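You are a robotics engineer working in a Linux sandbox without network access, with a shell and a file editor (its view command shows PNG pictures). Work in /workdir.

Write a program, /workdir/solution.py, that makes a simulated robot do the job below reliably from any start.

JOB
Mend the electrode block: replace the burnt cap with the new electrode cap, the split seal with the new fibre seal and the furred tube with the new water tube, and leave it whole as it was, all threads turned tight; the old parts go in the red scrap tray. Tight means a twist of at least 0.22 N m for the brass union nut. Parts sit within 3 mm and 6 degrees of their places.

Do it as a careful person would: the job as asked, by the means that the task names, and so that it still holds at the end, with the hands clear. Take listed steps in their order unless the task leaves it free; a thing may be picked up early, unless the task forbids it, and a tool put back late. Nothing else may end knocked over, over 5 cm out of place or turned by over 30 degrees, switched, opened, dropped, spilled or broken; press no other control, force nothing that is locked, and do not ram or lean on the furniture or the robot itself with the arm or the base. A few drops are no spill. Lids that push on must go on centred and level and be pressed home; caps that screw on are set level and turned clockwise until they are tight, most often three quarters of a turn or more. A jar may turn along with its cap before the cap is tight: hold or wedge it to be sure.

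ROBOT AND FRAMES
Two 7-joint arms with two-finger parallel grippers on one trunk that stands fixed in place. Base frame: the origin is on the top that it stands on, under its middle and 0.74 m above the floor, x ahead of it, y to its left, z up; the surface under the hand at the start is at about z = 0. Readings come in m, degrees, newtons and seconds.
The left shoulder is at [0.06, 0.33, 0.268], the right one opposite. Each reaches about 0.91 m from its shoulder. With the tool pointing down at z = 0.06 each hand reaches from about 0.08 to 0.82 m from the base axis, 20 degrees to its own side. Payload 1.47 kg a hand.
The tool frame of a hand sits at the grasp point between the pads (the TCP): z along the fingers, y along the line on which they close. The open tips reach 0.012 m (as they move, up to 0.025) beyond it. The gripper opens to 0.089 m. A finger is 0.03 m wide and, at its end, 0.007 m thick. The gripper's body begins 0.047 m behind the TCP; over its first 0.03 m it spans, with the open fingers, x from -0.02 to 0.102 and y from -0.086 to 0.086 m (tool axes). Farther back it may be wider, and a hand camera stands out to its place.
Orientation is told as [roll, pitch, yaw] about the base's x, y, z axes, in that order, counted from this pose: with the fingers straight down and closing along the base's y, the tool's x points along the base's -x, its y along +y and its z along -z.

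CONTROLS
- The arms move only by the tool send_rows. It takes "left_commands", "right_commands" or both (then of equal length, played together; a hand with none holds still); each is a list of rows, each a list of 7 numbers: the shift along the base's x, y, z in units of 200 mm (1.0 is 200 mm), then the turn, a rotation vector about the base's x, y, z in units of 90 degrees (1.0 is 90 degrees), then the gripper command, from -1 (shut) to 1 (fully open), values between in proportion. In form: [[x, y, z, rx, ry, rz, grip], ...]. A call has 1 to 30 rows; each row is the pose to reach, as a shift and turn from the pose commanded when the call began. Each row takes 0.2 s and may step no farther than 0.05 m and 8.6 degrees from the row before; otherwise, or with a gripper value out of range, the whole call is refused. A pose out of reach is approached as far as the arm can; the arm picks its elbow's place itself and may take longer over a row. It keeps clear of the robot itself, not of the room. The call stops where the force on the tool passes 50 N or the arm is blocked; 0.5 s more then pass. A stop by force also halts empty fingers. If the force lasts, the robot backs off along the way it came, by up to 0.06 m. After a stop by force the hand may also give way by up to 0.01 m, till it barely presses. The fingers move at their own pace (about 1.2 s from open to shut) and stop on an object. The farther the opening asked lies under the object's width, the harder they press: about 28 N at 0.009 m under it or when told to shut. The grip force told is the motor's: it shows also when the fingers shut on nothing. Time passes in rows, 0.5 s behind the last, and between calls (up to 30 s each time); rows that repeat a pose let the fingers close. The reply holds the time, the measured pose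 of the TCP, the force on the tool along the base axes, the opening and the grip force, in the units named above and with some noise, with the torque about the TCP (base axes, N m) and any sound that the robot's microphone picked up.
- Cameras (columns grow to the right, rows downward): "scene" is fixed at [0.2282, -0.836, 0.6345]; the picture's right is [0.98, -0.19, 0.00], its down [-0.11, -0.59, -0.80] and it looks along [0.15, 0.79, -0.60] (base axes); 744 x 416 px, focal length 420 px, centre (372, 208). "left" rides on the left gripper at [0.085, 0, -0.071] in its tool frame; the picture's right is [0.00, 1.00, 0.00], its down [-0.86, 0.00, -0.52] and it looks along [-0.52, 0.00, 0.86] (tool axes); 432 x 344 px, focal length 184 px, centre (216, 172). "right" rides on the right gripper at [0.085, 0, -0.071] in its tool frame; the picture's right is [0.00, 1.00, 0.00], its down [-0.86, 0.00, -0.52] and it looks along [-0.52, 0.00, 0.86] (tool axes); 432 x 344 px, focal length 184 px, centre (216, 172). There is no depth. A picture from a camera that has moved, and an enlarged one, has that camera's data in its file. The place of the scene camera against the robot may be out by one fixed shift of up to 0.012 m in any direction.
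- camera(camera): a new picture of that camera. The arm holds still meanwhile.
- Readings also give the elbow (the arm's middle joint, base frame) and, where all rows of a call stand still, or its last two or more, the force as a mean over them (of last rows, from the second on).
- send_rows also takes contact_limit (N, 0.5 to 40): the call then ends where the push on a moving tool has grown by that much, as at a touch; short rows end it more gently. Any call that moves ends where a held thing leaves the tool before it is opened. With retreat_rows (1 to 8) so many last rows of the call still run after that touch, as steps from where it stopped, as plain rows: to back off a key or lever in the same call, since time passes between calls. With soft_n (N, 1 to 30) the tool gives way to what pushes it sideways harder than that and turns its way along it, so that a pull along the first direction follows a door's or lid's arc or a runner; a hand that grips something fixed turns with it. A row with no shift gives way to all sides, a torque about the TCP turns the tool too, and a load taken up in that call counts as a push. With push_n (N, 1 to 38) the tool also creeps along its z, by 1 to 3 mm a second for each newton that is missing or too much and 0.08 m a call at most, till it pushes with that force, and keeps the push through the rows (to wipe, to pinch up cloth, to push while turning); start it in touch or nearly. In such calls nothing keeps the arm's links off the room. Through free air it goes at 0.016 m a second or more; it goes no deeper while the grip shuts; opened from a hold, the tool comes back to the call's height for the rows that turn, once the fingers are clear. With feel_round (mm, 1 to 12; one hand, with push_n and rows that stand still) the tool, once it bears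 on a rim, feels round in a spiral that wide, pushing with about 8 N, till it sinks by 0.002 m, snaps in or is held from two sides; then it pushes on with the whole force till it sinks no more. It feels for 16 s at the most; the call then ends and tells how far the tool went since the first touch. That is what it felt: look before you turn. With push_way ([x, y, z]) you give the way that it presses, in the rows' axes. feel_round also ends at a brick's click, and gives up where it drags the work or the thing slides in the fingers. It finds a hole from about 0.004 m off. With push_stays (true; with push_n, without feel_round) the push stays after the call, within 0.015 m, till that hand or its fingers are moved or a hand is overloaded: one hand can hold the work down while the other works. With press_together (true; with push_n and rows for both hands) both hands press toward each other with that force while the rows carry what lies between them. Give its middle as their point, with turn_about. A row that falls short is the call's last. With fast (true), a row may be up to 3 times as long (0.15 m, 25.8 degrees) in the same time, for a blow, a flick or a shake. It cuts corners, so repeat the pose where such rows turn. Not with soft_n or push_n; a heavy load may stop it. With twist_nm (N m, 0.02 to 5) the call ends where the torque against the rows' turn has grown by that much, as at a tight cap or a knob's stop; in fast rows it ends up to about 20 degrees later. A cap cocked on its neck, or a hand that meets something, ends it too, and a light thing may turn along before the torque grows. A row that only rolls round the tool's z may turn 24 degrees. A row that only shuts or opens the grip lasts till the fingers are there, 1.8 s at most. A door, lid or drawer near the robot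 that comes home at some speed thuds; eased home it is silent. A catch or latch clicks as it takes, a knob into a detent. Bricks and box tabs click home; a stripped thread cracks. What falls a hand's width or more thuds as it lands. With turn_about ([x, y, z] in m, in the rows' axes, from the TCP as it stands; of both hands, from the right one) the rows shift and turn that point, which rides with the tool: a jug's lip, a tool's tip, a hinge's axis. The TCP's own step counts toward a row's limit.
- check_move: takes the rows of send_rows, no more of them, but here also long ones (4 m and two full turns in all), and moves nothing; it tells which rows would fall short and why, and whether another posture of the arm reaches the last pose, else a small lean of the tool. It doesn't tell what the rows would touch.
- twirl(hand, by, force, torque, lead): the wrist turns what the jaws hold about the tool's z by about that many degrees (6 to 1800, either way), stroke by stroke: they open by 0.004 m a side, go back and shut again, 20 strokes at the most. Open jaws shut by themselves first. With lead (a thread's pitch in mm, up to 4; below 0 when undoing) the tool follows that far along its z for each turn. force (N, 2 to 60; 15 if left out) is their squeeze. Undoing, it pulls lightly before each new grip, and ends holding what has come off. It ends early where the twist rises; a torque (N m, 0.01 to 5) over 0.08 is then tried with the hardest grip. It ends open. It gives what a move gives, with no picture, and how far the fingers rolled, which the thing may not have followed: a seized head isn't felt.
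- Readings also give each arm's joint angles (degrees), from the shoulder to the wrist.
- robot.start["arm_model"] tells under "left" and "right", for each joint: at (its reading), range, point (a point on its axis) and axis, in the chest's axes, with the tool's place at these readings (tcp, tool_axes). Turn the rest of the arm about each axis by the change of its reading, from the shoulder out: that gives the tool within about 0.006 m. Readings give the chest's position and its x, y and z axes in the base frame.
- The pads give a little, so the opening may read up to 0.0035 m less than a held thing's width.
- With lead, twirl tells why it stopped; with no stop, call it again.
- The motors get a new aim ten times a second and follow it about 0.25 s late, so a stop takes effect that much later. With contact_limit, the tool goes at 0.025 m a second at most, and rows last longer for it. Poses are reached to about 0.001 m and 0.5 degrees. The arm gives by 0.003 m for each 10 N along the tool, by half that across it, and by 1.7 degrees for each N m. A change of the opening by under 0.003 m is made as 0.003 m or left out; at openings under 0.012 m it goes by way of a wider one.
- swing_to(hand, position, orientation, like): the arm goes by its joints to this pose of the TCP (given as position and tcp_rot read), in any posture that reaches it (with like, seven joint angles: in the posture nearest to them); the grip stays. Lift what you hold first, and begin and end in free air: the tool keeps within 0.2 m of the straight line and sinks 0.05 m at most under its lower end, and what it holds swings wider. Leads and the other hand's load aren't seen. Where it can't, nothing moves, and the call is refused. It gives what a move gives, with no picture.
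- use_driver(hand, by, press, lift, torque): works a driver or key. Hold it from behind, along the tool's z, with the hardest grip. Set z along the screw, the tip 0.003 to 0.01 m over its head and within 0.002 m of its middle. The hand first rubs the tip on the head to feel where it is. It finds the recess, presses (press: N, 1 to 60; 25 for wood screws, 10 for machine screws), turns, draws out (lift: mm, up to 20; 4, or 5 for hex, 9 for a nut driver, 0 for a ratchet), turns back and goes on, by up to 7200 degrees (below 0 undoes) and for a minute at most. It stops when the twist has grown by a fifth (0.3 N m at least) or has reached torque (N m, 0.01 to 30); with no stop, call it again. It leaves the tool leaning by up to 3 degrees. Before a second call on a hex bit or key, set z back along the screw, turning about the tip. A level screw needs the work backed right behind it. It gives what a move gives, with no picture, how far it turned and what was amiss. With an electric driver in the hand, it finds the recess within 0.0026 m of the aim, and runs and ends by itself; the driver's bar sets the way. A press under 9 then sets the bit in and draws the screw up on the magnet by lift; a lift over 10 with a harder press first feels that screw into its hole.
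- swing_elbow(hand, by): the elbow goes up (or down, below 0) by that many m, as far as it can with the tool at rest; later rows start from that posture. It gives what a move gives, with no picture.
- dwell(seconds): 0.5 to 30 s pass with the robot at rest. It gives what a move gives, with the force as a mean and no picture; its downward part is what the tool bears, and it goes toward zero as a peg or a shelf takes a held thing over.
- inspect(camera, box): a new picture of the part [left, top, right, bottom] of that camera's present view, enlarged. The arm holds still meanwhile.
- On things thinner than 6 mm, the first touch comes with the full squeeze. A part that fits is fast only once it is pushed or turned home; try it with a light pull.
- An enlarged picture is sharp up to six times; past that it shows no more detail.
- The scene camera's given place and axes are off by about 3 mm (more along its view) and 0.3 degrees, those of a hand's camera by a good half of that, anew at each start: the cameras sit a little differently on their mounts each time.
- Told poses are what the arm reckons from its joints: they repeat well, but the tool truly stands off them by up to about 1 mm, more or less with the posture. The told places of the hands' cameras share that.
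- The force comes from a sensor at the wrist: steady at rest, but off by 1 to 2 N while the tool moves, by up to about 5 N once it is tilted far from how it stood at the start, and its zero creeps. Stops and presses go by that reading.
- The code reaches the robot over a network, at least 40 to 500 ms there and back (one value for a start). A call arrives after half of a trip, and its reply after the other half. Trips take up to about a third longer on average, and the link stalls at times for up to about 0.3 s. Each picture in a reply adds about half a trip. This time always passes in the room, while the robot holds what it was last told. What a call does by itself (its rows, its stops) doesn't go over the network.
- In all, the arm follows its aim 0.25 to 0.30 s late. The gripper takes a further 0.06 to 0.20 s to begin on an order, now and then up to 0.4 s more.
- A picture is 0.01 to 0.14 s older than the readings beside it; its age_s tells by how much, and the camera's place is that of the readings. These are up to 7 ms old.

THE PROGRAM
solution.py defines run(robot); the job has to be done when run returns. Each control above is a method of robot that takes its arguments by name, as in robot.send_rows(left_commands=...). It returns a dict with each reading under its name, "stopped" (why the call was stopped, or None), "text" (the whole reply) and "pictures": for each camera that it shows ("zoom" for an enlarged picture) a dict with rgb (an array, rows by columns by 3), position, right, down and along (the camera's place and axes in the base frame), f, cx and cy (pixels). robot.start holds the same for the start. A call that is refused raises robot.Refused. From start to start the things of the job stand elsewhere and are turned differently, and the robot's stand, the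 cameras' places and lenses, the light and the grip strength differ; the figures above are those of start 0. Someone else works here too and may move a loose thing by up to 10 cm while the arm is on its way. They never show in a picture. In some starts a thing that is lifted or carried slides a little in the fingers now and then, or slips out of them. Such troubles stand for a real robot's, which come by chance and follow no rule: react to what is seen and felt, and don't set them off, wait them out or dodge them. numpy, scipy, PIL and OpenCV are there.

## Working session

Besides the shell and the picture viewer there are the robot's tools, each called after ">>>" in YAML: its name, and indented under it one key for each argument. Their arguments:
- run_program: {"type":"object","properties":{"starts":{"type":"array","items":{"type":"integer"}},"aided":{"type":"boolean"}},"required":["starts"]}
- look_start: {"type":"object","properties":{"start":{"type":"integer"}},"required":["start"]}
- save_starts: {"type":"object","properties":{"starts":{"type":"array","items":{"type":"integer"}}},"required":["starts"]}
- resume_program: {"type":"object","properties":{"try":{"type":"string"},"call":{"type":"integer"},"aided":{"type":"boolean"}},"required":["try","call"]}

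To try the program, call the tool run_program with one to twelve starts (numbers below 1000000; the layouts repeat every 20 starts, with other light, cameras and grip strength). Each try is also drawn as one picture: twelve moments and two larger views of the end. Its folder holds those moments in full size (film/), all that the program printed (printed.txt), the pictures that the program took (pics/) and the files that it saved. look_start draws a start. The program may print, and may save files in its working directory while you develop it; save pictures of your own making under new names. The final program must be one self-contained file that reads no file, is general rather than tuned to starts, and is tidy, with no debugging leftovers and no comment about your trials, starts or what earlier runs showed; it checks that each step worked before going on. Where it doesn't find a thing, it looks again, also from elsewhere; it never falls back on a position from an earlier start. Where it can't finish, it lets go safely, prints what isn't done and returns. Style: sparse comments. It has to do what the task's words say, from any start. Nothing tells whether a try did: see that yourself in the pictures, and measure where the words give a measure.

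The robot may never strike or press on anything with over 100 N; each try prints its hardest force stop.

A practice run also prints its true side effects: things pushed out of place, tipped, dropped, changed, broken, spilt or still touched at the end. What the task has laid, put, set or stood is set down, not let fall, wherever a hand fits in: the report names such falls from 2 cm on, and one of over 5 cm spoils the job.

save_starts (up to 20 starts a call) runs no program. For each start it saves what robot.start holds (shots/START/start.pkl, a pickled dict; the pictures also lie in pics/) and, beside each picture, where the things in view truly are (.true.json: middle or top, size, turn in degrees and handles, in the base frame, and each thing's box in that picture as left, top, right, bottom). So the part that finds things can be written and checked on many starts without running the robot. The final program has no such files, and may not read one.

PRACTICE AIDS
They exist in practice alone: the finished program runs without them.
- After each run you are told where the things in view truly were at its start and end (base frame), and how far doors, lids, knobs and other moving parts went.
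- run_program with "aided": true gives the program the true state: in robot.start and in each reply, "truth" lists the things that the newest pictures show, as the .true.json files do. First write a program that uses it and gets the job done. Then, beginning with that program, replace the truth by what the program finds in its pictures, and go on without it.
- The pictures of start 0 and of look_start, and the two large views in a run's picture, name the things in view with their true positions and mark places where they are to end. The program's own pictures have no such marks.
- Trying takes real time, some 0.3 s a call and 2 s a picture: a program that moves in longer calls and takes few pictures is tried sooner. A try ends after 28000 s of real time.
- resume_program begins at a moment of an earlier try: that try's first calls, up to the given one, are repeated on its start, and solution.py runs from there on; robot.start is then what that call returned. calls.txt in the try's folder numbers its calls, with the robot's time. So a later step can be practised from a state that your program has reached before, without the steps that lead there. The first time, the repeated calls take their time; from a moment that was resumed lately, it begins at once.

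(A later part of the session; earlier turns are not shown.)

View /workdir/tmp/a.png

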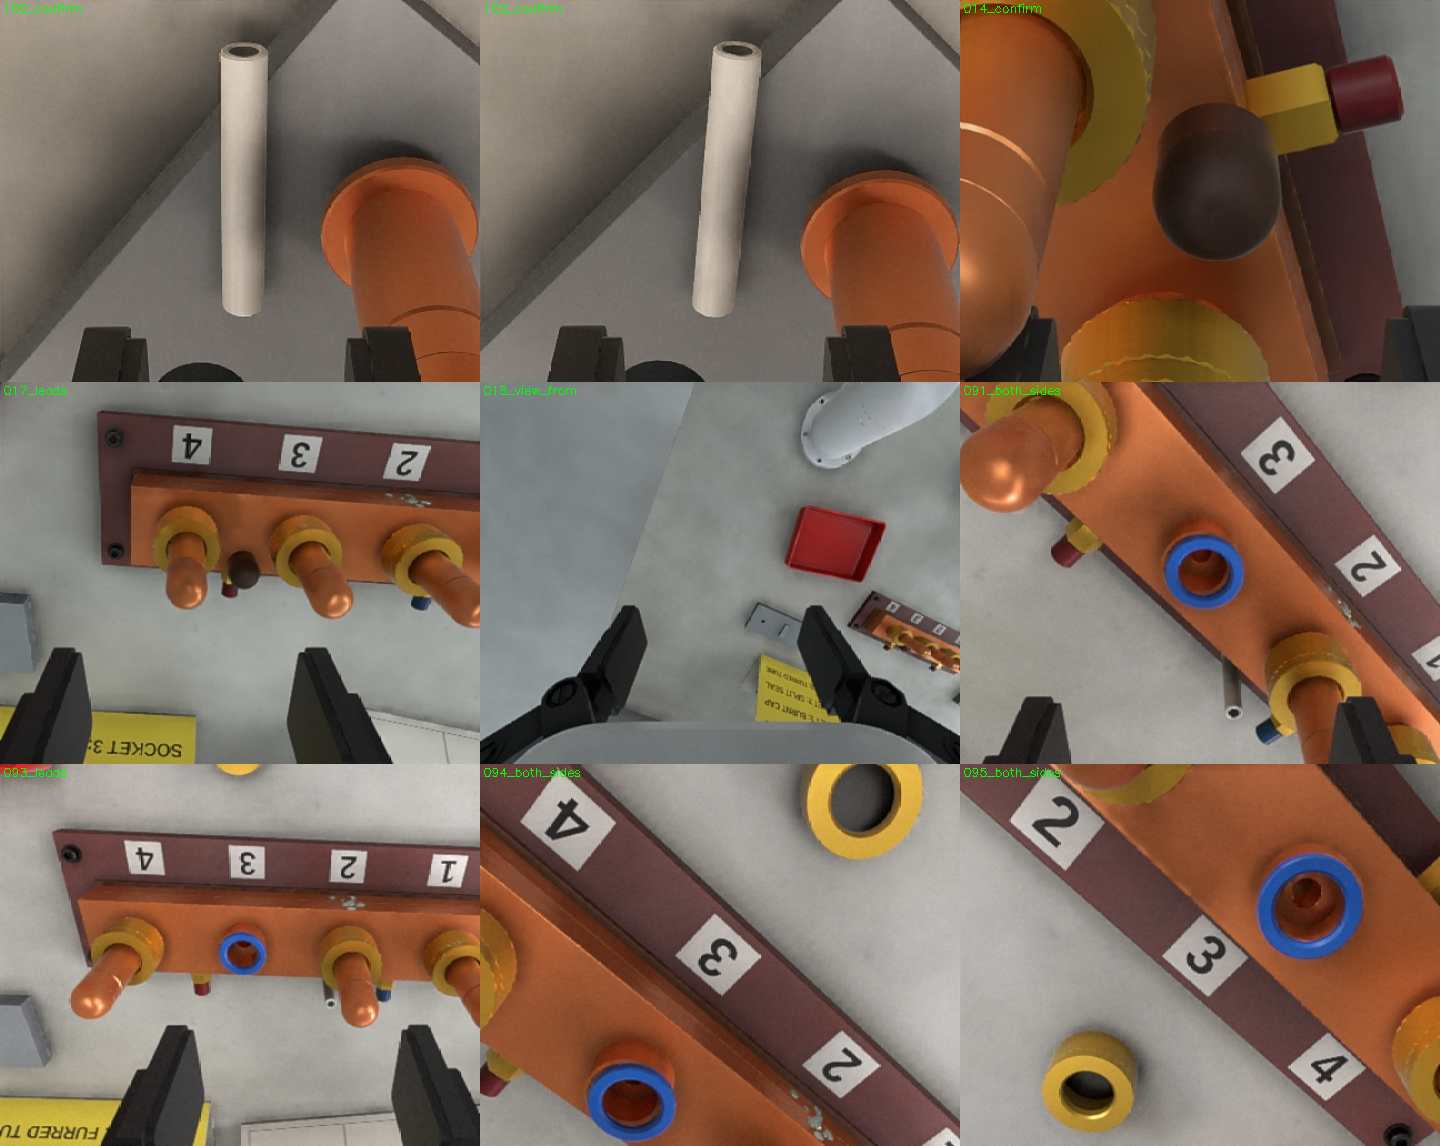

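```bash
cd /workdir && wc -l src/*.py && cat src/p4_work.py
```

```text
  148 src/aided_job.py
   91 src/dev_base.py
   48 src/dev_hook.py
    9 src/dev_resume.py
  338 src/p1_arm.py
  243 src/p2_fit.py
   27 src/p2_shapes.py
  254 src/p3_find.py
  420 src/p4_work.py
  242 src/p5_job.py
 1820 total


# Azimuth (outward) and distance from the shoulder, wrist angle and pitch.
LOOKOUTS = [(20, 0.30, 135, 15), (-45, 0.55, 0, 0), (-35, 0.34, -135, 10), (-55, 0.46, -135, 8), (-10, 0.44, 0, 0),
            (-65, 0.30, 0, 0), (-10, 0.30, 0, 0), (45, 0.30, 0, 0)]
TIP_OVER = 45


class Worker:
    """Finding, taking and placing things, with one arm at a time."""

    def __init__(self, robot):
        self.arms = self.left, self.right = Arm(robot, "left"), Arm(robot, "right")
        self.arm, self.bench, self.views = self.right, None, {}

    def swing(self, azimuth, radius, wrist, pitch=0.0, z=0.36):
        arm = self.arm
        p = at_height(arm.shoulder + radius * heading(arm.sign * azimuth), z)
        arm.swing(p, attitude(arm.yaw(p, wrist), pitch))

    def park(self):
        self.swing(65, 0.38, -120, z=0.33)

    def use(self, arm, spot=None):
        """Goes on with that arm, or with the other one if it alone reaches the spot."""
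        if spot is not None and not arm.reaches(spot):
            arm = next((other for other in self.arms if other.reaches(spot)), arm)
        if arm is not self.arm:
            self.park()
        self.arm = arm
        return arm

    def view_from(self, arm, lookout):
        self.use(arm)
        self.swing(*lookout)
        if not arm.held and arm.opening < FULL_OPENING:
            arm.jaws(FULL_OPENING)
        view = arm.look()
        view.earlier = self.views.get((arm, lookout))
        return view

    def look_round(self, arms):
        for lookouts in (LOOKOUTS[:3], LOOKOUTS[3:]):
            for arm, lookout in product(arms, lookouts):
                with suppress(Unreachable):
                    yield self.view_from(arm, lookout)

    def seek(self, find, name, views, arms):
        """The first find in these views, or else in new ones from all round."""
        for view in chain(list(views), self.look_round(arms)):
            for found in find(view):
                return found
        raise Trouble(f"the {name} was not found")

    def overlook(self, point):
        arm = self.arm
        reach = arm.radius(point)
        reach, wrist = (max(reach + 0.05, 0.23), 0) if reach < 0.3 else (min(reach - 0.05, 0.62), -135)
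        p = at_height(arm.shoulder + reach * heading(arm.azimuth(point)), 0.22)
        arm.travel(p, attitude(arm.yaw(p, wrist)))

    def survey(self):
        """Finds the block, the board and the tray. The pictures are kept, to show later what has changed."""
        for key in product(self.arms, LOOKOUTS[:3]):
            with suppress(Unreachable):
                self.views[key] = self.view_from(*key)
        views = list(self.views.values())[::-1]
        sockets = self.seek(find_sockets, "electrode block", views, self.arms)
        holes, small_holes = self.seek(find_board, "parts board", views, self.arms)
        self.bench = Bench(sockets, holes, small_holes, self.seek(find_tray, "scrap tray", views, self.arms[::-1]))
        log('bench', sockets[0] * 1000, holes[0] * 1000, small_holes[0] * 1000, self.bench.tray.middle * 1000)  # dev

    def both_sides(self, p, point, radius, turn=0):
        """Two enlarged views of a point from opposite sides, in which errors of height cancel."""
        arm = self.arm
        wrist = np.copysign(90, arm.wound())
        arm.travel(p, attitude(arm.yaw(p, wrist + turn)))
        view = arm.look(point, radius)
        arm.roll(-2 * arm.sign * wrist)
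        return [view, arm.look(point, radius)]

    def calibrate(self, index):
        """Learns how the hand's camera sits by viewing one electrode from two sides and two heights."""
        arm, socket = self.arm, self.bench.sockets[index]
        arm.opening = 0.06
        sightings = []
        for z in (0.24, 0.165):
            for view in self.both_sides(at_height(socket, z), socket + UP * 0.09, 0.05):
                axes = view.hand[1].T
                ways = [freedoms(np.diag([0.01, 0.01, 0.0003])), freedoms(-0.002 * axes, -0.004 * axes, view.eye)]
                sightings.append(Sighting(ELECTRODE, view, socket, UP, np.vstack(ways)))
        start = np.mean([search(s, 0.014, 2) for s in sightings], axis=0)
        amounts, quality = refine(sightings, start, (0.0012, 0.0012, 0.0008, *BLURS))
        log('calibrate', arm.side, socket * 1000 + amounts[:3] * [10, 10, .3], amounts[3:6] * 2, amounts[6:] * 0.23, round(quality, 2))  # dev
        if quality < 0.35:
            raise Trouble("the electrodes could not be measured")
        arm.mount = arm.mount + amounts[3:] * np.repeat([0.002, 0.004], 3)
        self.bench.sockets += amounts[:3] * [0.01, 0.01, 0]

    def measure_socket(self, index):
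        socket = self.bench.sockets[index]
        self.arm.opening = 0.054
        fit = locate(ELECTRODE, self.both_sides(at_height(socket, 0.165), socket + UP * 0.087, 0.053), socket, UP, lift=0.001)
        if fit.quality < 0.3:
            raise Trouble("an electrode could not be measured")
        socket[:] = fit.origin

    def crowding(self, p, R, opening):
        """How tight a pose is; with a leaning tool the wrist, the forearm and any strain count too."""
        limbs = self.arm.limbs(p, R) if R[2, 2] > -0.94 else []
        return self.bench.crowding(p, R, opening, limbs or []) + 5 * (limbs is None)

    def stance(self, point, cost, up=-UP):
        """The attitude of least cost in which the hand can work at the point, with the tool's way up pointing up."""
        arm = self.arm

        def option(wrist):
            R = arm.lean(point) @ attitude(arm.yaw(point, wrist)) @ aligning(up, -UP)
            if not arm.held:
                R = aligning(R[:, 1], unit(R[:, 1] * [1, 1, 0])) @ R
            reach = arm.radius(point - 0.2 * R[:, 2])
            strain = max(NEAR - reach, reach - FAR, 0) * 50 + max(abs(wrist) - 135, 0) / 50
            return cost(R) + strain + abs(wrist + 120) / 1000, wrist, R
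        widest = 160 if arm.held or NEAR - 0.02 < arm.radius(point) < FAR + 0.01 else 30
        return min(map(option, range(-widest, widest + 1, 5)))[2]

    def peer(self, point):
        """Brings the empty hand over the point, turned to where it has most room."""
        self.hover(point, self.stance(point, lambda R: self.crowding(point - R[:, 2] * 0.025, R, self.arm.opening)))

    def hover(self, tips, R):
        arm, p = self.arm, tips - R[:, 2] * 0.085
        if R[2, 2] > -0.8 > arm.R[2, 2]:
            arm.travel(arm.aloft(p), attitude(angles(R)[0]))
        arm.travel(p, R)

    def picture(self, shape, origin, axis, margin):
        return self.arm.look(origin + axis * (shape.low + shape.high) / 2, shape.radius + 0.35 * (shape.high - shape.low) + margin)

    def sidelong(self, point, yaw, within):
        """Whether there is room to come at the point with the tool leaning far over."""
        R = attitude(yaw, TIP_OVER)
        p = at_height(point, max(point[2], 0.012))
        return all(self.crowding(p - back * R[:, 2], R, 0.054) < within for back in (0.02, 0.085))

    def clearing(self, taker):
        """A new spot and an attitude in which to set the held part down, such that the taker can go on with it."""
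        arm = self.arm
        foot, up = arm.rest()
        spots = sorted(self.bench.free_spots({arm, taker})[::3], key=lambda spot: abs(apart(spot, arm.p) - 0.08))
        for (now, later), spot, wrist in product([(0.02, 0.02), (0.3, 0.3), (0.3, np.inf)], spots, range(-135, 136, 15)):
            R = attitude(arm.yaw(spot, wrist)) @ aligning(up, -UP)
            axis = R @ arm.grasp[1]
            yaw = bearing(axis) if axis[2] > -0.8 else arm.yaw(spot, wrist)
            if self.crowding(spot - R @ foot, R, 0.05) < now and (
                    axis[2] > 0.8 or taker is not arm or all(self.sidelong(spot, yaw + off, later) for off in (0, -12, 12))):
                return spot, R
        raise Trouble("there is no room to stand a part up")

    def attack(self, part):
        """The attitude in which to take the part as it lies: leaning far over where it can be stood up from there."""
        arm, bench, axis = self.arm, self.bench, part.axis
        arm.opening = part.width + 0.016
        if axis[2] < 0.8 and not part.worn and not part.missed:
            yaws = bearing(axis) + np.arange(0, 360, 15 if axis[2] < -0.8 else 180 if part.kind.reversible else 360)
            for yaw in sorted(yaws, key=lambda yaw: abs(abs(arm.wrist(part.origin, yaw)) - 100)):
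                if self.sidelong(part.middle(), yaw, 0.5):
                    return attitude(yaw, TIP_OVER)
        across = bench.inward if part.kind is SEAL and abs(part.origin[2] - BAR_TOP) < 0.003 else axis

        def cost(R):
            tips = bench.foothold(part, R, arm.opening)
            return (self.crowding(tips - R[:, 2] * tip_reach(part.width), R, arm.opening) + 500 * tips[2]
                    + 30 * (R[:, 1] @ across) ** 2 + sum(3 * (R[:, 1] @ way) ** 16 for way in part.missed))
        return self.stance(part.hold(), cost)

    def approach(self, part):
        """Brings the open hand before the part, in another way if the first is out of reach."""
        R = self.attack(part)
        try:
            self.hover(part.hold(), R)
        except Unreachable:
            part.missed.append(R[:, 1])
            R = self.attack(part)
            self.hover(part.hold(), R)
        return R

    def confirm(self, part, origin, axis=UP):
        """Looks closely for the part in about this pose; gives the attitude in which to grip it, or None."""
        floor = min(self.bench.level(origin), origin[2] + 0.033) if axis[2] > 0.99 else -1.0
        guess = copy(part)
        for _ in range(2):
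            guess.origin, guess.axis = origin, axis
            R = self.approach(guess)
            view = self.picture(part.shape, origin, axis, 0.012)
            fit = locate(part.shape, [view], origin, axis, floor - 0.001)
            body = part.shape.body(fit.origin, fit.axis)
            log('   colour', part.name, round(view.share(part.colour, body[body[:, 2] > floor]), 2))  # dev
            if fit.quality < 0.35 or view.share(part.colour, body[body[:, 2] > floor]) < 0.4:
                return None
            if apart(fit.origin, origin) < 0.005:
                part.origin, part.axis = fit.origin, fit.axis
                return R
            origin, axis = fit.origin, fit.axis

    def leads(self, part):
        """Where the part may be: where it was last, then wherever something like it shows in ever more pictures."""
        views, tried = list(self.views.values()), []
        last = part.middle() if part.origin is not None else next(iter(part.places), None)
        if last is not None:
            views, tried = [], [at_height(last, self.bench.level(last) + part.shape.radius)]
            yield tried[0]
            with suppress(Unreachable):
                self.overlook(last)
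                views.append(self.arm.look(tried[0], 0.12))
        for view in chain(views, self.look_round(sorted(self.arms, key=lambda arm: arm is not self.arm))):
            for spot in sorted(self.bench.patches(view, part), key=lambda p: p[0] if last is None else apart(p, last)):
                if all(apart(spot, other) > 0.025 for other in tried):
                    tried.append(spot)
                    yield spot

    def examine(self, part, spot, turn):
        """Looks for the part near the spot, however it lies; gives the attitude in which to grip it, or None."""
        self.arm.opening = 0.06
        if apart(spot, self.bench.tray.middle) < 0.13:
            self.overlook(self.bench.tray.middle)
            self.bench.tray = next(find_tray(self.arm.look()), self.bench.tray)
        fit = self.bench.recognise(part, self.both_sides(self.arm.aloft(spot), spot, 0.045 + part.shape.high / 2, turn), spot)
        R = fit and self.confirm(part, fit.origin, fit.axis)
        if R is None and fit and fit.quality > 0.75:  # Something may hide it from the close view.
            part.origin, part.axis = fit.origin, fit.axis
            R = self.approach(part)
        return R

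    def find(self, part, arm):
        """Tries the places where the part should stand, then those where it may lie; gives the attitude to grip it in."""
        for turn in (0, 45):
            for count, spot in enumerate(chain(part.places, self.leads(part))):
                self.use(arm, spot)
                with suppress(Unreachable):
                    R = self.confirm(part, spot) if count < len(part.places) else self.examine(part, spot, turn)
                    if R is not None:
                        return R
        raise Missing(f"the {part.name} was not found")

    def fetch(self, part, arm):
        """Takes the part up, wherever it is by now; a good one that has fallen over is first stood up again."""
        self.bench.loose.discard(part)
        for _ in range(8):
            if not self.arm.held:
                self.grip(part, self.find(part, arm))
            if self.arm is arm and (part.worn or not part.fallen):
                return
            spot, way = self.clearing(arm)
            self.lower(spot, lambda R: 100 * np.sum((R - way) ** 2))
            self.let_go(spot)
        raise Trouble(f"the {part.name} could not be stood up")

    def rake(self, part):
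        """Drags the part away from the wall or step that it lies against, with the fingers shut."""
        arm, bench, top = self.arm, self.bench, at_height(part.middle(), part.top())
        solids = [solid for solid in bench.floors() + bench.obstacles() if solid[5] > part.middle()[2]]
        nearest = min(solids, key=lambda solid: bench.aside(top, solid) + (solid[5] < top[2]))
        ways = [heading(degrees) for degrees in range(0, 360, 5)]
        off = max(ways, key=lambda way: bench.aside(top + 0.002 * way, nearest))
        away = max(ways, key=lambda way: bench.room(top + np.outer([0.01, 0.02, 0.03, 0.04, 0.05], way), solids).sum())
        tips = top + off * max(0.017 - part.shape.radius, 0) + 0.003 * (away - off * (away @ off))
        arm.opening = 0
        R = self.stance(tips, lambda R: self.crowding(tips - R[:, 2] * tip_reach(0), R, 0) + 30 * (R[:, 1] @ off) ** 2)
        self.hover(tips, R)
        for stroke in (0.006, 0.012, 0.024):
            arm.move(tips - R[:, 2] * tip_reach(0) + UP * 0.007, step=0.005, contact_limit=6)
            arm.feel(-UP * 0.01, 2.5, step=0.002)
            arm.send([(away * shift, np.zeros(3)) for shift in np.linspace(0, stroke, 10)], push_n=3, push_way=[0, 0, -1])
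            log('NOTE', 'rake', part.name, top * 1000, off, away, (arm.p + R[:, 2] * tip_reach(0)) * 1000, arm.force)  # dev
            arm.move(arm.p + UP * 0.01, step=0.005)

    def grip(self, part, R):
        arm, reach = self.arm, tip_reach(part.width)
        tips = self.bench.foothold(part, R, arm.opening)
        lowest = tips[2] - 0.016 * abs(R[2, 0])
        if lowest > max(part.middle()[2], part.hold()[2], self.bench.level(part.middle()) + 0.002) + 0.001:
            self.rake(part)
            raise Trouble(f"the {part.name} lay too close to a wall")
        p = tips - R[:, 2] * reach
        part.missed.append(R[:, 1])
        blocked = arm.move(p + UP * (max(part.top(), TRAY_RIM) - tips[2] + 0.008 + 0.015 * abs(R[2, 0])), R)
        if blocked or arm.move(p, R, step=0.005, contact_limit=6) and arm.p[2] - p[2] > 0.003:
            raise Trouble(f"the fingers met something at the {part.name}")
        arm.settle(at_height(p, arm.p[2]) if arm.stop else p, R, within=0.0006)
        if part.kind is SEAL and (len(part.missed) > 1 or tips[2] > part.hold()[2] + 0.0005):
            arm.feel(-UP * 0.0015, 2.5, step=0.0005)
        arm.jaws(part.kind.squeeze)
        log('grip', part.name, arm.width, arm.squeeze, part.axis, angles(R))  # dev
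        if not arm.grips(part):
            arm.jaws(part.width + 0.016)
            raise Trouble(f"the {part.name} was not between the fingers")
        axis = unit(arm.R.T @ part.axis * [1, 0, 1])
        origin = arm.R.T @ (part.hold() - arm.p) * [1, 0, 1] - axis * (part.axis @ (part.hold() - part.origin))
        if part.kind.reversible and axis[2] > 0:
            origin, axis = origin + axis * part.shape.high, -axis
        arm.held, arm.grasp, part.fallen = part, (origin, axis), part.axis[2] < 0.8
        part.places = [] if part.fallen else [part.origin]
        arm.move(arm.p + UP * 0.02, step=0.005)
        part.missed = []

    def regard(self):
        """Measures how the held part sits in the fingers; it may have slid down or swung."""
        arm, part = self.arm, self.arm.held
        origin, axis = arm.p + arm.R @ arm.grasp[0], arm.R @ arm.grasp[1]
        view = self.picture(part.shape, origin - UP * 0.004, axis, 0.01)
        x, y, z = arm.R.T
        guesses = [(0, 0.0005), (0.004, 0.0005), (0.008, 0.0005), (0.012, 0.0005), (0, 0.004), (0.006, 0.004)]
        guesses += [(slid, 0.0005) for slid in np.arange(0.016, part.shape.high - part.kind.grip, 0.004)]
        fits = []
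        for slid, loose in guesses:
            if slid > 0.012 and max(fit.quality for fit in fits) > 0.45:
                break
            ways = freedoms([0.003 * UP, loose * x, 0.0005 * y], [0.05 * y, 0.01 * x], arm.p + 0.016 * z)
            sighting = Sighting(part.shape, view, origin - UP * slid, axis, ways[[0, 3, 1, 2, 4]])
            amounts, quality = refine([sighting], search(sighting, 0.003, 2 if loose < 0.001 else 3))
            fits.append(Fit(*sighting.pose(amounts), quality - 0.05 * (slid > 0) - 0.08 * (loose > 0.001)))
        fit = max(fits, key=lambda fit: fit.quality)
        log('regard', part.name, 'was', arm.grasp[0] * 1000, np.degrees(arm.grasp[1][:2]), 'seen', arm.R.T @ (fit.origin - arm.p) * 1000, np.degrees(arm.R.T @ fit.axis)[:2], 'q', np.array([f.quality for f in fits]))  # dev
        if np.linalg.norm(fit.origin - origin) > 0.0025 or fit.quality < 0.45: log('NOTE', 'slid', part.name, arm.R.T @ (fit.origin - origin) * 1000, np.degrees(arm.R.T @ fit.axis)[:2], round(fit.quality, 2))  # dev
        if fit.quality > 0.35:
            arm.grasp = arm.R.T @ (fit.origin - arm.p), arm.R.T @ fit.axis

    def underside(self):
        return self.arm.p + self.arm.R @ self.arm.rest()[0]

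    def carry(self, point, height, wish=lambda R: 0.0):
        """Brings the held part to that height over the point, ready to be set down."""
        arm = self.arm
        foot, up = arm.rest()
        R = self.stance(point, lambda R: self.crowding(point - R @ foot, R, arm.held.width + 0.012) + wish(R), up)
        arm.travel(point + UP * height - R @ foot, R)

    def let_go(self, place):
        arm, part = self.arm, self.arm.held
        arm.held = None
        part.follow(arm)
        part.places = [place] if part.axis[2] > 0.9 else []
        arm.jaws(part.width + 0.012)

    def insert(self, seat, entry, slack=0.003):
        """Lowers the held part into its seat; where it catches, it is eased in, then felt in, then looked at anew."""
        arm, part = self.arm, self.arm.held
        part.places.append(seat)
        aids = [] if part.kind is SEAL else [dict(force=6, rows=2, feel_round=4)]
        if part.kind not in (SEAL, TUBE):
            aids.insert(0, dict(force=8, soft_n=1))
        for _ in range(3):
            self.carry(seat, entry + 0.014)
            self.regard()
            R = aligning(arm.R @ arm.grasp[1], UP) @ arm.R
            arm.settle(seat + UP * entry, R, arm.grasp[0])
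            arm.feel(-UP * (entry + 0.004), 2.5)
            for aid in [None] + aids:
                if aid:
                    arm.press(**aid)
                log('insert', part.name, aid, (self.underside() - seat) * 1000)  # dev
                if self.underside()[2] - seat[2] < slack:
                    return self.let_go(seat)
            arm.move(arm.p + UP * (seat[2] + entry + 0.005 - self.underside()[2]), step=0.005)
        raise Trouble(f"the {part.name} did not go in")

    def lower(self, spot, wish=lambda R: 0.0):
        """Brings the held part down until it rests."""
        arm = self.arm
        self.carry(spot, 0.022, wish)
        touched = arm.feel(-UP * 0.022, 2.5, step=0.004) or arm.feel(-UP * 0.012, 2.5, step=0.002)
        if abs(self.underside()[2] - spot[2]) > 0.0025: log('NOTE', 'lowered', arm.held.name, touched, (self.underside() - spot) * 1000)  # dev
        log('lower', arm.held.name, touched, (self.underside() - spot) * 1000)  # dev
        if not touched and self.underside()[2] > spot[2]:
            raise Trouble(f"the {arm.held.name} could not be set down")

    def set_aside(self):
        part, spot = self.arm.held, min(self.bench.free_spots([self.arm]), key=lambda spot: apart(spot, self.arm.p))
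        self.lower(spot)
        self.let_go(spot)
        self.bench.loose.add(part)

    def persist(self, step, tries=3):
        for left in reversed(range(tries)):
            try:
                return step()
            except Trouble as trouble:
                if not left or isinstance(trouble, Missing):
                    raise
                print(f"Trying again: {trouble}.")

    def catch(self, part):
        """After a slip the fingers shut again. They keep a part that they caught in the air, and open otherwise."""
        arm = self.arm
        part.follow(arm)
        arm.call("dwell", seconds=1.5)
        log('SLIP', part.name, part.origin * 1000, arm.width, arm.squeeze)  # dev
        arm.look()  # dev
        if arm.grips(part) and all(apart(place, part.origin) > 0.005 for place in part.places):
            arm.held = part
            return self.regard()
        part.places = [place for place in part.places if apart(place, part.origin) < 0.03]
        arm.jaws(part.width + 0.012)

    def transfer(self, part, arm, deliver):
        """Takes the part and delivers it; one that is lost is found again, one that is held badly is taken anew."""
        def attempt():
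            try:
                try:
                    self.fetch(part, arm)
                    deliver()
                finally:
                    if self.arm.held:
                        self.set_aside()
                        part.places = []
            except Slipped:
                self.catch(part)
                raise
        self.persist(attempt, 10)
```

```bash
cd /workdir && cat src/p5_job.py
```

```text
STROKE = 300


class Job(Worker):
    def __init__(self, robot):
        super().__init__(robot)
        self.todo = ["burnt cap", "split seal", "furred tube"]
        self.lost, self.unfinished, self.rack = [], None, None

    def scrap(self):
        """Sets the held part down on the floor of the tray, which may have been moved with what lies in it."""
        arm, bench, part = self.arm, self.bench, self.arm.held
        for _ in range(3):
            self.overlook(bench.tray.middle)
            bench.tray = self.seek(find_tray, "scrap tray", [arm.look()], [arm])
            spot = bench.tray_spot(arm)
            self.lower(spot)
            before = spot + 0.024 * np.array([heading(bearing(arm.R[:, 0]) + a) for a in range(-50, 51, 5)])
            red = arm.look().share(SHADED_RED, before)
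            log('red', red, spot * 1000)  # dev
            if red > 0.5 and self.underside()[2] < TRAY_FLOOR + 0.01:
                self.let_go(spot)
                return bench.loose.add(part)
            part.follow(arm)
            bench.loose.add(copy(part))
        raise Trouble("the hand did not come down in the scrap tray")

    def discard(self, name, kind, colour, seat):
        """Takes a worn part to the tray. If it is lost on the way, the mending goes on without it."""
        part = Part(name, kind, colour, [seat], worn=True)
        try:
            self.transfer(part, self.right, self.scrap)
        except Trouble:
            if self.arm.held or part.places:
                raise
            self.lost.append(name)

    def seated(self, part, seat, slack):
        return self.confirm(part, seat) is not None and apart(part.origin, seat) < slack

    def fit_cap(self, seat):
        arm, cap = self.arm, self.arm.held
        arm.sounds.clear()
        self.insert(seat, CAP.entry, 0.004)
        top = seat + UP * (CAP.shape.high + tip_reach(0))
        arm.travel(top + UP * 0.012, attitude(angles(arm.R)[0]))
        arm.jaws(0)
        for force in (22, 30):
            arm.press(force, 16, soft_n=2)
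            log('press', arm.force, (arm.p - top) * 1000)  # dev
            arm.move(arm.p + UP * 0.02)
            if any("snap" in sound for sound in arm.sounds):
                break
        else:
            raise Trouble("the cap did not snap on")
        if not self.seated(cap, seat, 0.002):
            raise Trouble("the cap is not on its shank")

    def change_cap(self):
        bench = self.bench
        index = int(np.argmax([sum(view.share(BURNT, CAP.shape.body(socket + UP * CAP.seat, UP)) for view in self.views.values())
                               for socket in bench.sockets]))
        self.use(self.right)
        self.persist(lambda: self.calibrate(index))
        self.discard("burnt cap", CAP, BURNT, bench.sockets[index] + UP * CAP.seat)
        self.use(self.left)
        self.persist(lambda: self.calibrate(index + 1 if index < 3 else 2))
        self.persist(lambda: self.measure_socket(index))
        self.transfer(Part("new cap", CAP, COPPER), self.left, lambda: self.fit_cap(bench.sockets[index] + UP * CAP.seat))
        self.todo.remove("burnt cap")

    def grip(self, part, R):
        socket = min(self.bench.sockets, key=lambda socket: apart(socket, part.origin))
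        if part.kind is NUT and apart(socket, part.origin) < 0.006 and part.origin[2] < 0.08:
            return self.unscrew(part, socket)
        super().grip(part, R)

    def wind(self, wrist):
        """Turns the open hand to the start of its strokes. With the elbow up at their middle, it stays clear."""
        self.arm.roll_to(0, opening=0.048)
        self.arm.straighten(0.05)
        self.arm.roll_to(wrist)

    def unscrew(self, nut, socket):
        arm, depth = self.arm, NUT.grip + tip_reach(NUT.width)
        p = at_height(socket, NUT.seat + depth)
        arm.move(at_height(p, 0.12))
        self.wind(-STROKE / 2)
        if arm.move(p, step=0.005, contact_limit=6):
            raise Trouble("the fingers met something at the nut")
        for stroke in range(8):
            arm.settle(at_height(p, arm.p[2]), attitude(angles(arm.R)[0]), within=0.0012 if stroke else 0.0005)
            arm.roll(STROKE, rise=THREAD_PITCH * STROKE / 360, opening=0)
            log('undo', stroke, arm.force, arm.torque, arm.width, arm.joints)  # dev
            here = arm.p
            if stroke >= 3 and not arm.feel(UP * 0.007, 4, step=0.002):
                arm.held, arm.grasp = nut, (UP * depth, -UP)
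                nut.places = [socket + UP * (NUT.seat + THREAD_LENGTH)]
                return
            if stroke >= 3:
                arm.move(here)
            arm.roll_to(-STROKE / 2, opening=0.048)
        raise Trouble("the nut did not come off")

    def tighten(self, socket):
        arm = self.arm
        p = at_height(socket, NUT.seat + NUT.grip + tip_reach(NUT.width))
        self.wind(STROKE / 2)
        rest = np.mean([arm.idle_twist() for _ in range(5)])
        for stroke in range(8):
            arm.settle(p, attitude(angles(arm.R)[0]), within=0.0008)
            arm.jaws(0.0335)
            stopped = arm.roll(-STROKE, rise=-THREAD_PITCH * STROKE / 360, twist_nm=0.08)
            log('screw', stroke, stopped, arm.joints[6], arm.force, arm.torque, arm.width, arm.squeeze)  # dev
            if stopped:
                arm.jaws(0)
                twists = [0.0] * 3
                while len(twists) < 25 and arm.joints[6] > -168 and np.mean(twists[-3:]) < 0.34:
                    arm.roll(-2)
                    twists.append(arm.torque[2] - rest)
                    if len(twists) > 8 and max(twists[-3:]) < 0.07:
                        break
                log('twists', np.array(twists))  # dev
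                if np.convolve(twists, np.ones(3) / 3).max() > 0.29:
                    return arm.jaws(0.048)
            arm.roll_to(STROKE / 2, opening=0.048)
        raise Trouble("the nut did not get tight")

    def fit_nut(self, socket):
        nut, seat = self.arm.held, socket + UP * NUT.seat
        self.insert(seat + UP * THREAD_LENGTH, NUT.entry)
        nut.places.append(seat)
        self.tighten(socket)
        if not self.seated(nut, seat, 0.002):
            raise Trouble("the nut is not down on its seat")

    def find_rack(self, near):
        """The floor of an empty big hole in the parts board, in which a shank can wait."""
        hole = min(self.bench.holes, key=lambda hole: apart(hole, near))
        self.peer(hole + UP * 0.02)
        fit = locate(HOLE, [self.picture(HOLE, hole, UP, 0.012)], hole, UP)
        if fit.quality < 0.3:
            raise Trouble("the parts board could not be measured")
        return at_height(fit.origin, HOLE_FLOOR)

    def service(self, index):
        """Opens a socket, renews what is worn in it and closes it again."""
        arm, bench = self.use(self.left), self.bench
        socket = bench.sockets[index]
        if self.rack is None:
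            self.rack = self.persist(lambda: self.find_rack(socket))
        self.persist(lambda: self.measure_socket(index))
        nut = Part("nut", NUT, BRASS, [socket + UP * NUT.seat])
        shank = Part("shank", SHANK, COPPER, [socket + UP * SHANK.seat])
        seal = Part("seal", SEAL, BLUE, [socket + UP * SEAL.seat])
        tube = Part("tube", TUBE, STEEL, [socket + UP * TUBE.seat])
        self.unfinished = index
        self.transfer(nut, arm, self.set_aside)
        bench.open = index
        self.transfer(shank, arm, lambda: self.insert(self.rack, 0.017, 0.005))
        bench.loose.add(shank)
        self.use(self.right)
        self.arm.opening = 0.046
        self.persist(lambda: self.peer(seal.places[0]))
        view = self.arm.look(socket + UP * 0.07, 0.03)
        for part, name, colour, spares in ((seal, "split seal", BROWN, []),
                                           (tube, "furred tube", OLIVE, [at_height(h, HOLE_FLOOR) for h in bench.small_holes])):
            seat = socket + UP * part.kind.seat
            body = part.shape.body(seat, UP)
            body = body[body[:, 2] > SEAL.seat + 0.008 * (part is tube)]
            log('worn?', name, view.share(colour, body), view.share(part.colour, body))  # dev
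            if name in self.todo and view.share(colour, body) > view.share(part.colour, body):
                self.discard(name, part.kind, colour, seat)
                part.places = spares
                self.transfer(part, arm, lambda: self.insert(seat, part.kind.entry, 0.004))
                self.todo.remove(name)
        self.use(arm)
        for part in (tube, seal):
            seat = socket + UP * part.kind.seat
            for _ in range(3):
                if self.seated(part, seat, 0.0014 if part is seal else 0.003):
                    break
                self.transfer(part, arm, lambda: self.insert(seat, part.kind.entry, 0.004))
        self.transfer(shank, arm, lambda: self.insert(socket + UP * SHANK.seat, SHANK.entry))
        bench.open = None
        self.transfer(nut, arm, lambda: self.fit_nut(socket))
        self.unfinished = None

    def check_caps(self):
        """Puts back a cap that has come off on the way."""
        for socket in self.bench.sockets:
            cap, seat = Part("cap", CAP, COPPER), socket + UP * CAP.seat
            arm = self.use(self.left if self.left.radius(socket) < FAR else self.right)
            if not self.persist(lambda: self.seated(cap, seat, 0.005)):
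                cap.origin = seat
                self.transfer(cap, arm, lambda: self.fit_cap(seat))

    def mend(self):
        self.survey()
        self.change_cap()
        for index in (1, 2, 3, 0):
            if self.todo:
                self.service(index)
        if self.todo:
            raise Trouble("no worn part was found")
        self.check_caps()

    def withdraw(self):
        """Sets down what is still held, lets go and takes the hand clear."""
        arm = self.arm
        if arm.held:
            with suppress(Trouble):
                self.set_aside()
        if arm.held:
            arm.held = None
            with suppress(Trouble):
                arm.feel(-UP * arm.p[2], 3, step=0.005)
        with suppress(Trouble):
            arm.jaws(min(arm.width + 0.01, FULL_OPENING))
            self.park()

    def report(self):
        for name in self.todo:
            print(f"Not done: the {name} is not replaced.")
        for name in self.lost:
            print(f"Not done: the {name} is not set down in the scrap tray.")
        if self.unfinished is not None:
            print(f"Not done: socket {self.unfinished + 1} is not closed and tight.")


def run(robot):
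    job = Job(robot)
    try:
        job.mend()
        print("The block is mended.")
    except Trouble as trouble:
        print(f"Stopped: {trouble}.")
    finally:
        job.withdraw()
        job.report()
```

```bash
cd /workdir && cat src/p1_arm.py
```

```text
"""Mends the electrode block: a new cap on socket 1, a new seal in 2 and a new tube in 3."""
from collections import namedtuple
from contextlib import suppress
from copy import copy
from itertools import chain, combinations, product

import cv2
import numpy as np
from scipy import ndimage
from scipy.spatial.transform import Rotation

UP = np.array([0.0, 0.0, 1.0])
DOWN = np.diag([-1.0, 1.0, -1.0])
STILL = np.zeros(3), np.zeros(3)
FULL_OPENING = 0.0888
CAMERA_CORNER = np.array([0.102, 0.0, -0.047])
NEAR, FAR = 0.225, 0.675

Blob = namedtuple("Blob", "middle length width heading")
Fit = namedtuple("Fit", "origin axis quality")


class Trouble(Exception):
    """A step did not work."""


class Unreachable(Trouble):
    """The arm cannot get to a pose."""


class Missing(Trouble):
    """A part is nowhere to be seen."""


class Slipped(Trouble):
    """The fingers have lost their hold on the part."""


def unit(v):
    return v / np.linalg.norm(v, axis=-1, keepdims=True)


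def wrap(degrees):
    return (degrees + 180) % 360 - 180


def heading(degrees):
    return np.array([np.cos(np.radians(degrees)), np.sin(np.radians(degrees)), 0.0])


def bearing(v):
    return np.degrees(np.arctan2(v[1], v[0]))


def at_height(p, z):
    return np.array([p[0], p[1], z])


def apart(a, b):
    return np.linalg.norm(np.asarray(a)[..., :2] - np.asarray(b)[..., :2], axis=-1)


def turned(vector):
    return Rotation.from_rotvec(vector).as_matrix()


def aligning(a, b):
    """The least turn that takes one direction into another."""
    normal = np.cross(a, b)
    return turned(normal * np.arctan2(np.linalg.norm(normal), a @ b) / max(np.linalg.norm(normal), 1e-9))


def attitude(yaw, pitch=0.0, roll=0.0):
    return Rotation.from_euler("xyz", [roll, pitch, yaw], degrees=True).as_matrix() @ DOWN


def angles(R):
    """Yaw, pitch and roll of a tool attitude."""
    return Rotation.from_matrix(R @ DOWN.T).as_euler("xyz", degrees=True)[::-1]


def tip_reach(opening):
    """How far the fingertips stand beyond the TCP."""
    return np.interp(opening, [0, 0.008, 0.02, 0.03, 0.038, 0.046, 0.06, 0.075, FULL_OPENING],
                     [0.0244, 0.0252, 0.0254, 0.0252, 0.0244, 0.0235, 0.021, 0.0174, 0.0127])


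class Arm:
    def __init__(self, robot, side):
        self.robot, self.side = robot, side
        self.sign = 1 if side == "left" else -1
        self.model = {k: np.array(v, float) for k, v in robot.start["arm_model"][side].items()}
        self.chest = np.array(robot.start["chest position"])
        self.shoulder = self.model["point"][0] + self.chest
        self.opening = FULL_OPENING
        self.held, self.grasp = None, None
        self.mount, self.sounds = np.zeros(6), []
        self.read(robot.start)
        self.first_view = View(robot.start["pictures"][side], self)

    def read(self, reply):
        def value(name):
            return np.array(reply[f"{self.side}_{name}"], float)
        self.p, self.R = value("position"), attitude(*value("tcp_rot")[::-1])
        self.force, self.torque = value("wrist_force"), value("wrist_torque")
        self.width, self.squeeze = float(value("gripper_width")), float(value("grip_force"))
        self.joints, self.elbow = value("joint angles"), value("elbow")
        self.stop = reply["stopped"] or ""
        self.sounds += [line for line in reply["text"].splitlines() if line.startswith("heard")]

    def call(self, control, **arguments):
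        try:
            self.read(getattr(self.robot, control)(**arguments))
        except self.robot.Refused as refusal:
            raise Unreachable(f"the {self.side} arm refused a move ({refusal})") from None
        if self.held and ("left the tool" in self.stop or not self.grips(self.held)):
            part, self.held = self.held, None
            raise Slipped(f"the {part.name} slipped")

    def grips(self, part):
        return self.squeeze > 2 and -0.005 < self.width - part.width < 0.002

    def azimuth(self, p):
        return bearing(p - self.shoulder)

    def radius(self, p):
        return apart(p, self.shoulder)

    def reaches(self, p):
        """Whether the hand gets there without meeting the other arm's base."""
        return (self.radius(p) < FAR + 0.06) & (apart(p, self.shoulder * [1, -1, 1]) > 0.27)

    def wrist(self, p, yaw):
        """The last joint's angle for this yaw, with the elbow up; its range ends at 175 degrees."""
        return wrap(180 + self.sign * (yaw - self.azimuth(p)))

    def wound(self):
        """The present wrist angle, which can pass 180 degrees when the elbow gives way."""
        return self.joints[6] + wrap(self.wrist(self.p, angles(self.R)[0]) - self.joints[6])

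    def yaw(self, p, wrist):
        return self.azimuth(p) + self.sign * (wrist - 180)

    def straighten(self, within=0.1):
        """Raises an elbow that has wandered to one side, where it would meet the trunk."""
        if abs((self.elbow - self.shoulder) @ heading(self.azimuth(self.p) + 90)) > within:
            self.call("swing_elbow", hand=self.side, by=0.2)

    def forward(self, joints):
        R, shift, axes, points = np.eye(3), np.zeros(3), [], []
        for axis, point, angle in zip(self.model["axis"], self.model["point"], np.radians(joints - self.model["at"])):
            axes.append(R @ axis)
            points.append(R @ point + shift)
            step = turned(unit(axis) * angle)
            shift, R = shift + R @ (point - step @ point), R @ step
        p = R @ self.model["tcp"] + shift
        jacobian = np.vstack([np.cross(axes, p - np.array(points)).T, np.transpose(axes)])
        return p + self.chest, R @ self.model["tool_axes"].T, jacobian, points + self.chest

    def posture(self, p, R):
        """Joint angles with the elbow up, or None where these do not reach the pose."""
        joints = np.array([-self.sign * self.azimuth(p), 0, 0, 120, 0, 60, self.wrist(p, angles(R)[0])])
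        free = [0, 1, 3, 4, 5, 6]
        for _ in range(60):
            here, axes, J, _ = self.forward(joints)
            error = np.r_[p - here, Rotation.from_matrix(R @ axes.T).as_rotvec()]
            if np.linalg.norm(error) < 2e-4:
                joints[6] = wrap(joints[6])
                low, high = self.model["range"].T
                return joints if np.all((joints > low + 1) & (joints < high - 1)) else None
            J = J[:, free]
            joints[free] += np.clip(np.degrees(J.T @ np.linalg.solve(J @ J.T + 1e-4 * np.eye(6), error)), -15, 15)
        return None

    def limbs(self, p, R):
        """Balls round the wrist and the forearm, or None where the pose strains the arm."""
        joints = self.posture(p, R)
        if joints is None or abs(joints[4]) > 90 or joints[5] < 30 or abs(joints[6]) > 165:
            return None
        elbow, wrist = self.forward(joints)[3][3:5]
        if self.radius(wrist) < 0.16 or not self.reaches(wrist):
            return None
        return [np.r_[wrist + (elbow - wrist) * t, 0.065] for t in (0, 0.2, 0.4)]

    def swing(self, p, R):
        """Goes by the joints to a pose high over the bench, in stages if it is far round, and ends with the elbow up."""
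        if self.p[2] < 0.2:
            self.move(at_height(self.aloft(self.p), 0.22))
        poses = self.arc((self.p, self.R), (p, R))
        stages = int(abs(self.azimuth(p) - self.azimuth(self.p)) / 100) + 1
        for stage in range(1, stages + 1):
            p, R = poses[len(poses) * stage // stages - 1]
            like = self.posture(p, R)
            options = {} if like is None else {"like": like.tolist()}
            self.call("swing_to", hand=self.side, position=p.tolist(), orientation=angles(R)[::-1].tolist(), **options)

    def send(self, steps, **options):
        """Plays (shift in m, turn in degrees) steps, each counted from the present pose."""
        grip = float(np.clip(2 * self.opening / FULL_OPENING - 1, -1, 1))
        rows = [[*map(float, np.divide(shift, 0.2)), *map(float, np.divide(turn, 90)), grip] for shift, turn in steps]
        self.call("send_rows", **{f"{self.side}_commands": rows}, **options)
        return bool(self.stop)

    def follow(self, poses, **options):
        """Runs through the poses and tells whether something stopped the arm."""
        for first in range(0, len(poses), 30):
            steps = [(p - self.p, Rotation.from_matrix(R @ self.R.T).as_rotvec(degrees=True))
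                     for p, R in poses[first:first + 30]]
            if self.send(steps, **options):
                return True
        return False

    def line(self, start, end, step):
        (p0, R0), (p1, R1) = start, end
        turn = Rotation.from_matrix(R1 @ R0.T).as_rotvec()
        count = int(max(1, np.ceil(np.linalg.norm(p1 - p0) / step), np.ceil(np.degrees(np.linalg.norm(turn)) / 8)))
        return [(p0 + (p1 - p0) * t, turned(turn * t) @ R0) for t in np.arange(1, count + 1) / count]

    def move(self, p, R=None, step=0.03, **options):
        return self.follow(self.line((self.p, self.R), (p, self.R if R is None else R), step), **options)

    def arc(self, start, end):
        """Poses round the shoulder that keep the last joint within its range."""
        def polar(p, R):
            yaw, pitch, roll = angles(R)
            return np.array([self.azimuth(p), self.radius(p), p[2], self.wrist(p, yaw), pitch, roll])

        def pose(v):
            p = at_height(self.shoulder + v[1] * heading(v[0]), v[2])
            return p, attitude(self.yaw(p, v[3]), v[4], v[5])
        a, b = polar(*start), polar(*end)
        a[3] = self.wound() + wrap(a[3] - self.wound())
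        d = b - a
        length = np.linalg.norm([np.radians(d[0]) * max(a[1], b[1]), d[1], d[2]])
        turn = np.linalg.norm([d[0] + self.sign * d[3], d[4], d[5]])
        count = int(max(1, np.ceil(length / 0.04), np.ceil(turn / 8)))
        return [pose(a + d * t) for t in np.arange(1, count + 1) / count]

    def lean(self, p):
        """The tilt that lets the tool reach a point close to its own base or far from it."""
        degrees = np.interp(self.radius(p), [0.09, NEAR, FAR, 0.82], [30, 0, 0, -30])
        return turned(heading(self.azimuth(p) + 90) * np.radians(degrees))

    def aloft(self, p):
        """The point over p from which the hand and its load pass above everything."""
        hang = max(self.rest()[0][2] if self.held else 0.0, -self.R[2] @ CAMERA_CORNER, 0.026)
        radius = np.clip(self.radius(p), NEAR - 0.025, FAR + 0.01)
        return at_height(self.shoulder + radius * heading(self.azimuth(p)), max(p[2], 0.152 + hang))

    def rest(self):
        """In the tool's frame: the point under the held part as it is to be set down, and the way that is then up.

        Where the camera would meet the table first, the part is left tilted a little and rights itself.
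        """
        (origin, axis), shape = self.grasp, self.held.shape
        up = axis if axis[2] < -0.5 else -axis if axis[2] > 0.9 else unit(axis * axis[2] - UP)
        while True:
            foot = origin + axis * shape.high / 2 - up * shape.depth(aligning(up, UP) @ axis)
            if (CAMERA_CORNER - foot) @ up > 0.006:
                return foot, up
            up = unit(up - 0.03 * UP)

    def travel(self, p, R):
        """Goes to the pose over the top of everything."""
        here, rise, over = (self.p, self.R), (self.aloft(self.p), self.R), (self.aloft(p), R)
        if apart(p, self.p) < 0.02 and self.askew(R) < 17:
            stopped = self.move(p, R, 0.025)
        elif self.joints[5] < 0 or not self.held and self.p[2] > 0.25 and abs(self.azimuth(p) - self.azimuth(self.p)) > 45:
            stopped = self.swing_down(p, R)
        else:
            self.straighten()
            stopped = self.follow(self.line(here, rise, 0.025) + self.arc(rise, over) + self.line(over, (p, R), 0.03))
        if not stopped and not self.at(p, R) and np.linalg.norm(self.p - p) < 0.015:
            stopped = self.move(p, R)
        if not stopped and not self.at(p, R):
            log('NOTE', 'short', self.p * 1000, p * 1000, self.joints)  # dev
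            stopped = self.swing_down(p, R)
        if stopped or not self.at(p, R):
            raise Unreachable(f"the {self.side} arm did not get to {np.round(p, 3)}")
        self.straighten()

    def swing_down(self, p, R):
        over = self.aloft(p)
        self.swing(over + UP * max(0.23 - over[2], 0.04 if self.held else 0), R)
        return self.follow(self.line((self.p, self.R), (over, R), 0.03) + self.line((over, R), (p, R), 0.03))

    def at(self, p, R):
        return np.linalg.norm(self.p - p) < 0.006 and self.askew(R) < 3

    def askew(self, R):
        return np.degrees(Rotation.from_matrix(R @ self.R.T).magnitude())

    def settle(self, target, R, point=(0, 0, 0), within=0.0005):
        """Brings a point of the tool exactly to the target."""
        for _ in range(4):
            aim = R if self.askew(R) > 0.7 else self.R
            if aim is self.R and np.abs(target - self.p - aim @ point).max() < within:
                return
            self.move(target - aim @ point, aim)

    def feel(self, shift, limit=3.0, step=0.003):
        """Moves until something is touched and tells whether it was."""
        return self.move(self.p + shift, step=step, contact_limit=limit)

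    def press(self, force, rows=8, **options):
        self.send([STILL] * rows, push_n=force, push_way=[0, 0, -1], **options)

    def roll(self, degrees, rise=0.0, opening=None, **options):
        """Turns the tool about its own axis, counter-clockwise seen from above, once the jaws are set."""
        count, back = int(abs(degrees) / 23) + 1, -self.R[:, 2]
        steps = [(back * rise * t, back * degrees * t) for t in np.arange(1, count + 1) / count]
        if opening is not None:
            self.opening, steps = opening, [STILL] + steps
        return self.send(steps, **options)

    def roll_to(self, wrist, **options):
        return self.roll(self.sign * (wrist - self.wound()), **options)

    def idle_twist(self):
        self.call("dwell", seconds=0.5)
        return self.torque[2]

    def jaws(self, opening):
        self.opening = opening
        self.send([STILL])

    def look(self, point=None, radius=0.03):
        """A wide picture, or an enlarged one of what lies within the radius of a point."""
        if point is None:
            return View(self.robot.camera(camera=self.side)["pictures"][self.side], self, self.first_view.white)
        view = self.first_view
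        p, R, _ = view.hand
        point = p + R @ self.R.T @ (point - self.p)
        size = np.array(view.rgb.shape[1::-1])
        half = size * np.clip(view.f * radius / ((point - view.eye) @ view.axes[2]) / size[1], 1 / 12, 1 / 2)
        middle = np.clip(view.project(point), half, size - half)
        box = np.round(np.r_[middle - half, middle + half]).astype(int).tolist()
        return View(self.robot.inspect(camera=self.side, box=box)["pictures"]["zoom"], self, view.white)
```

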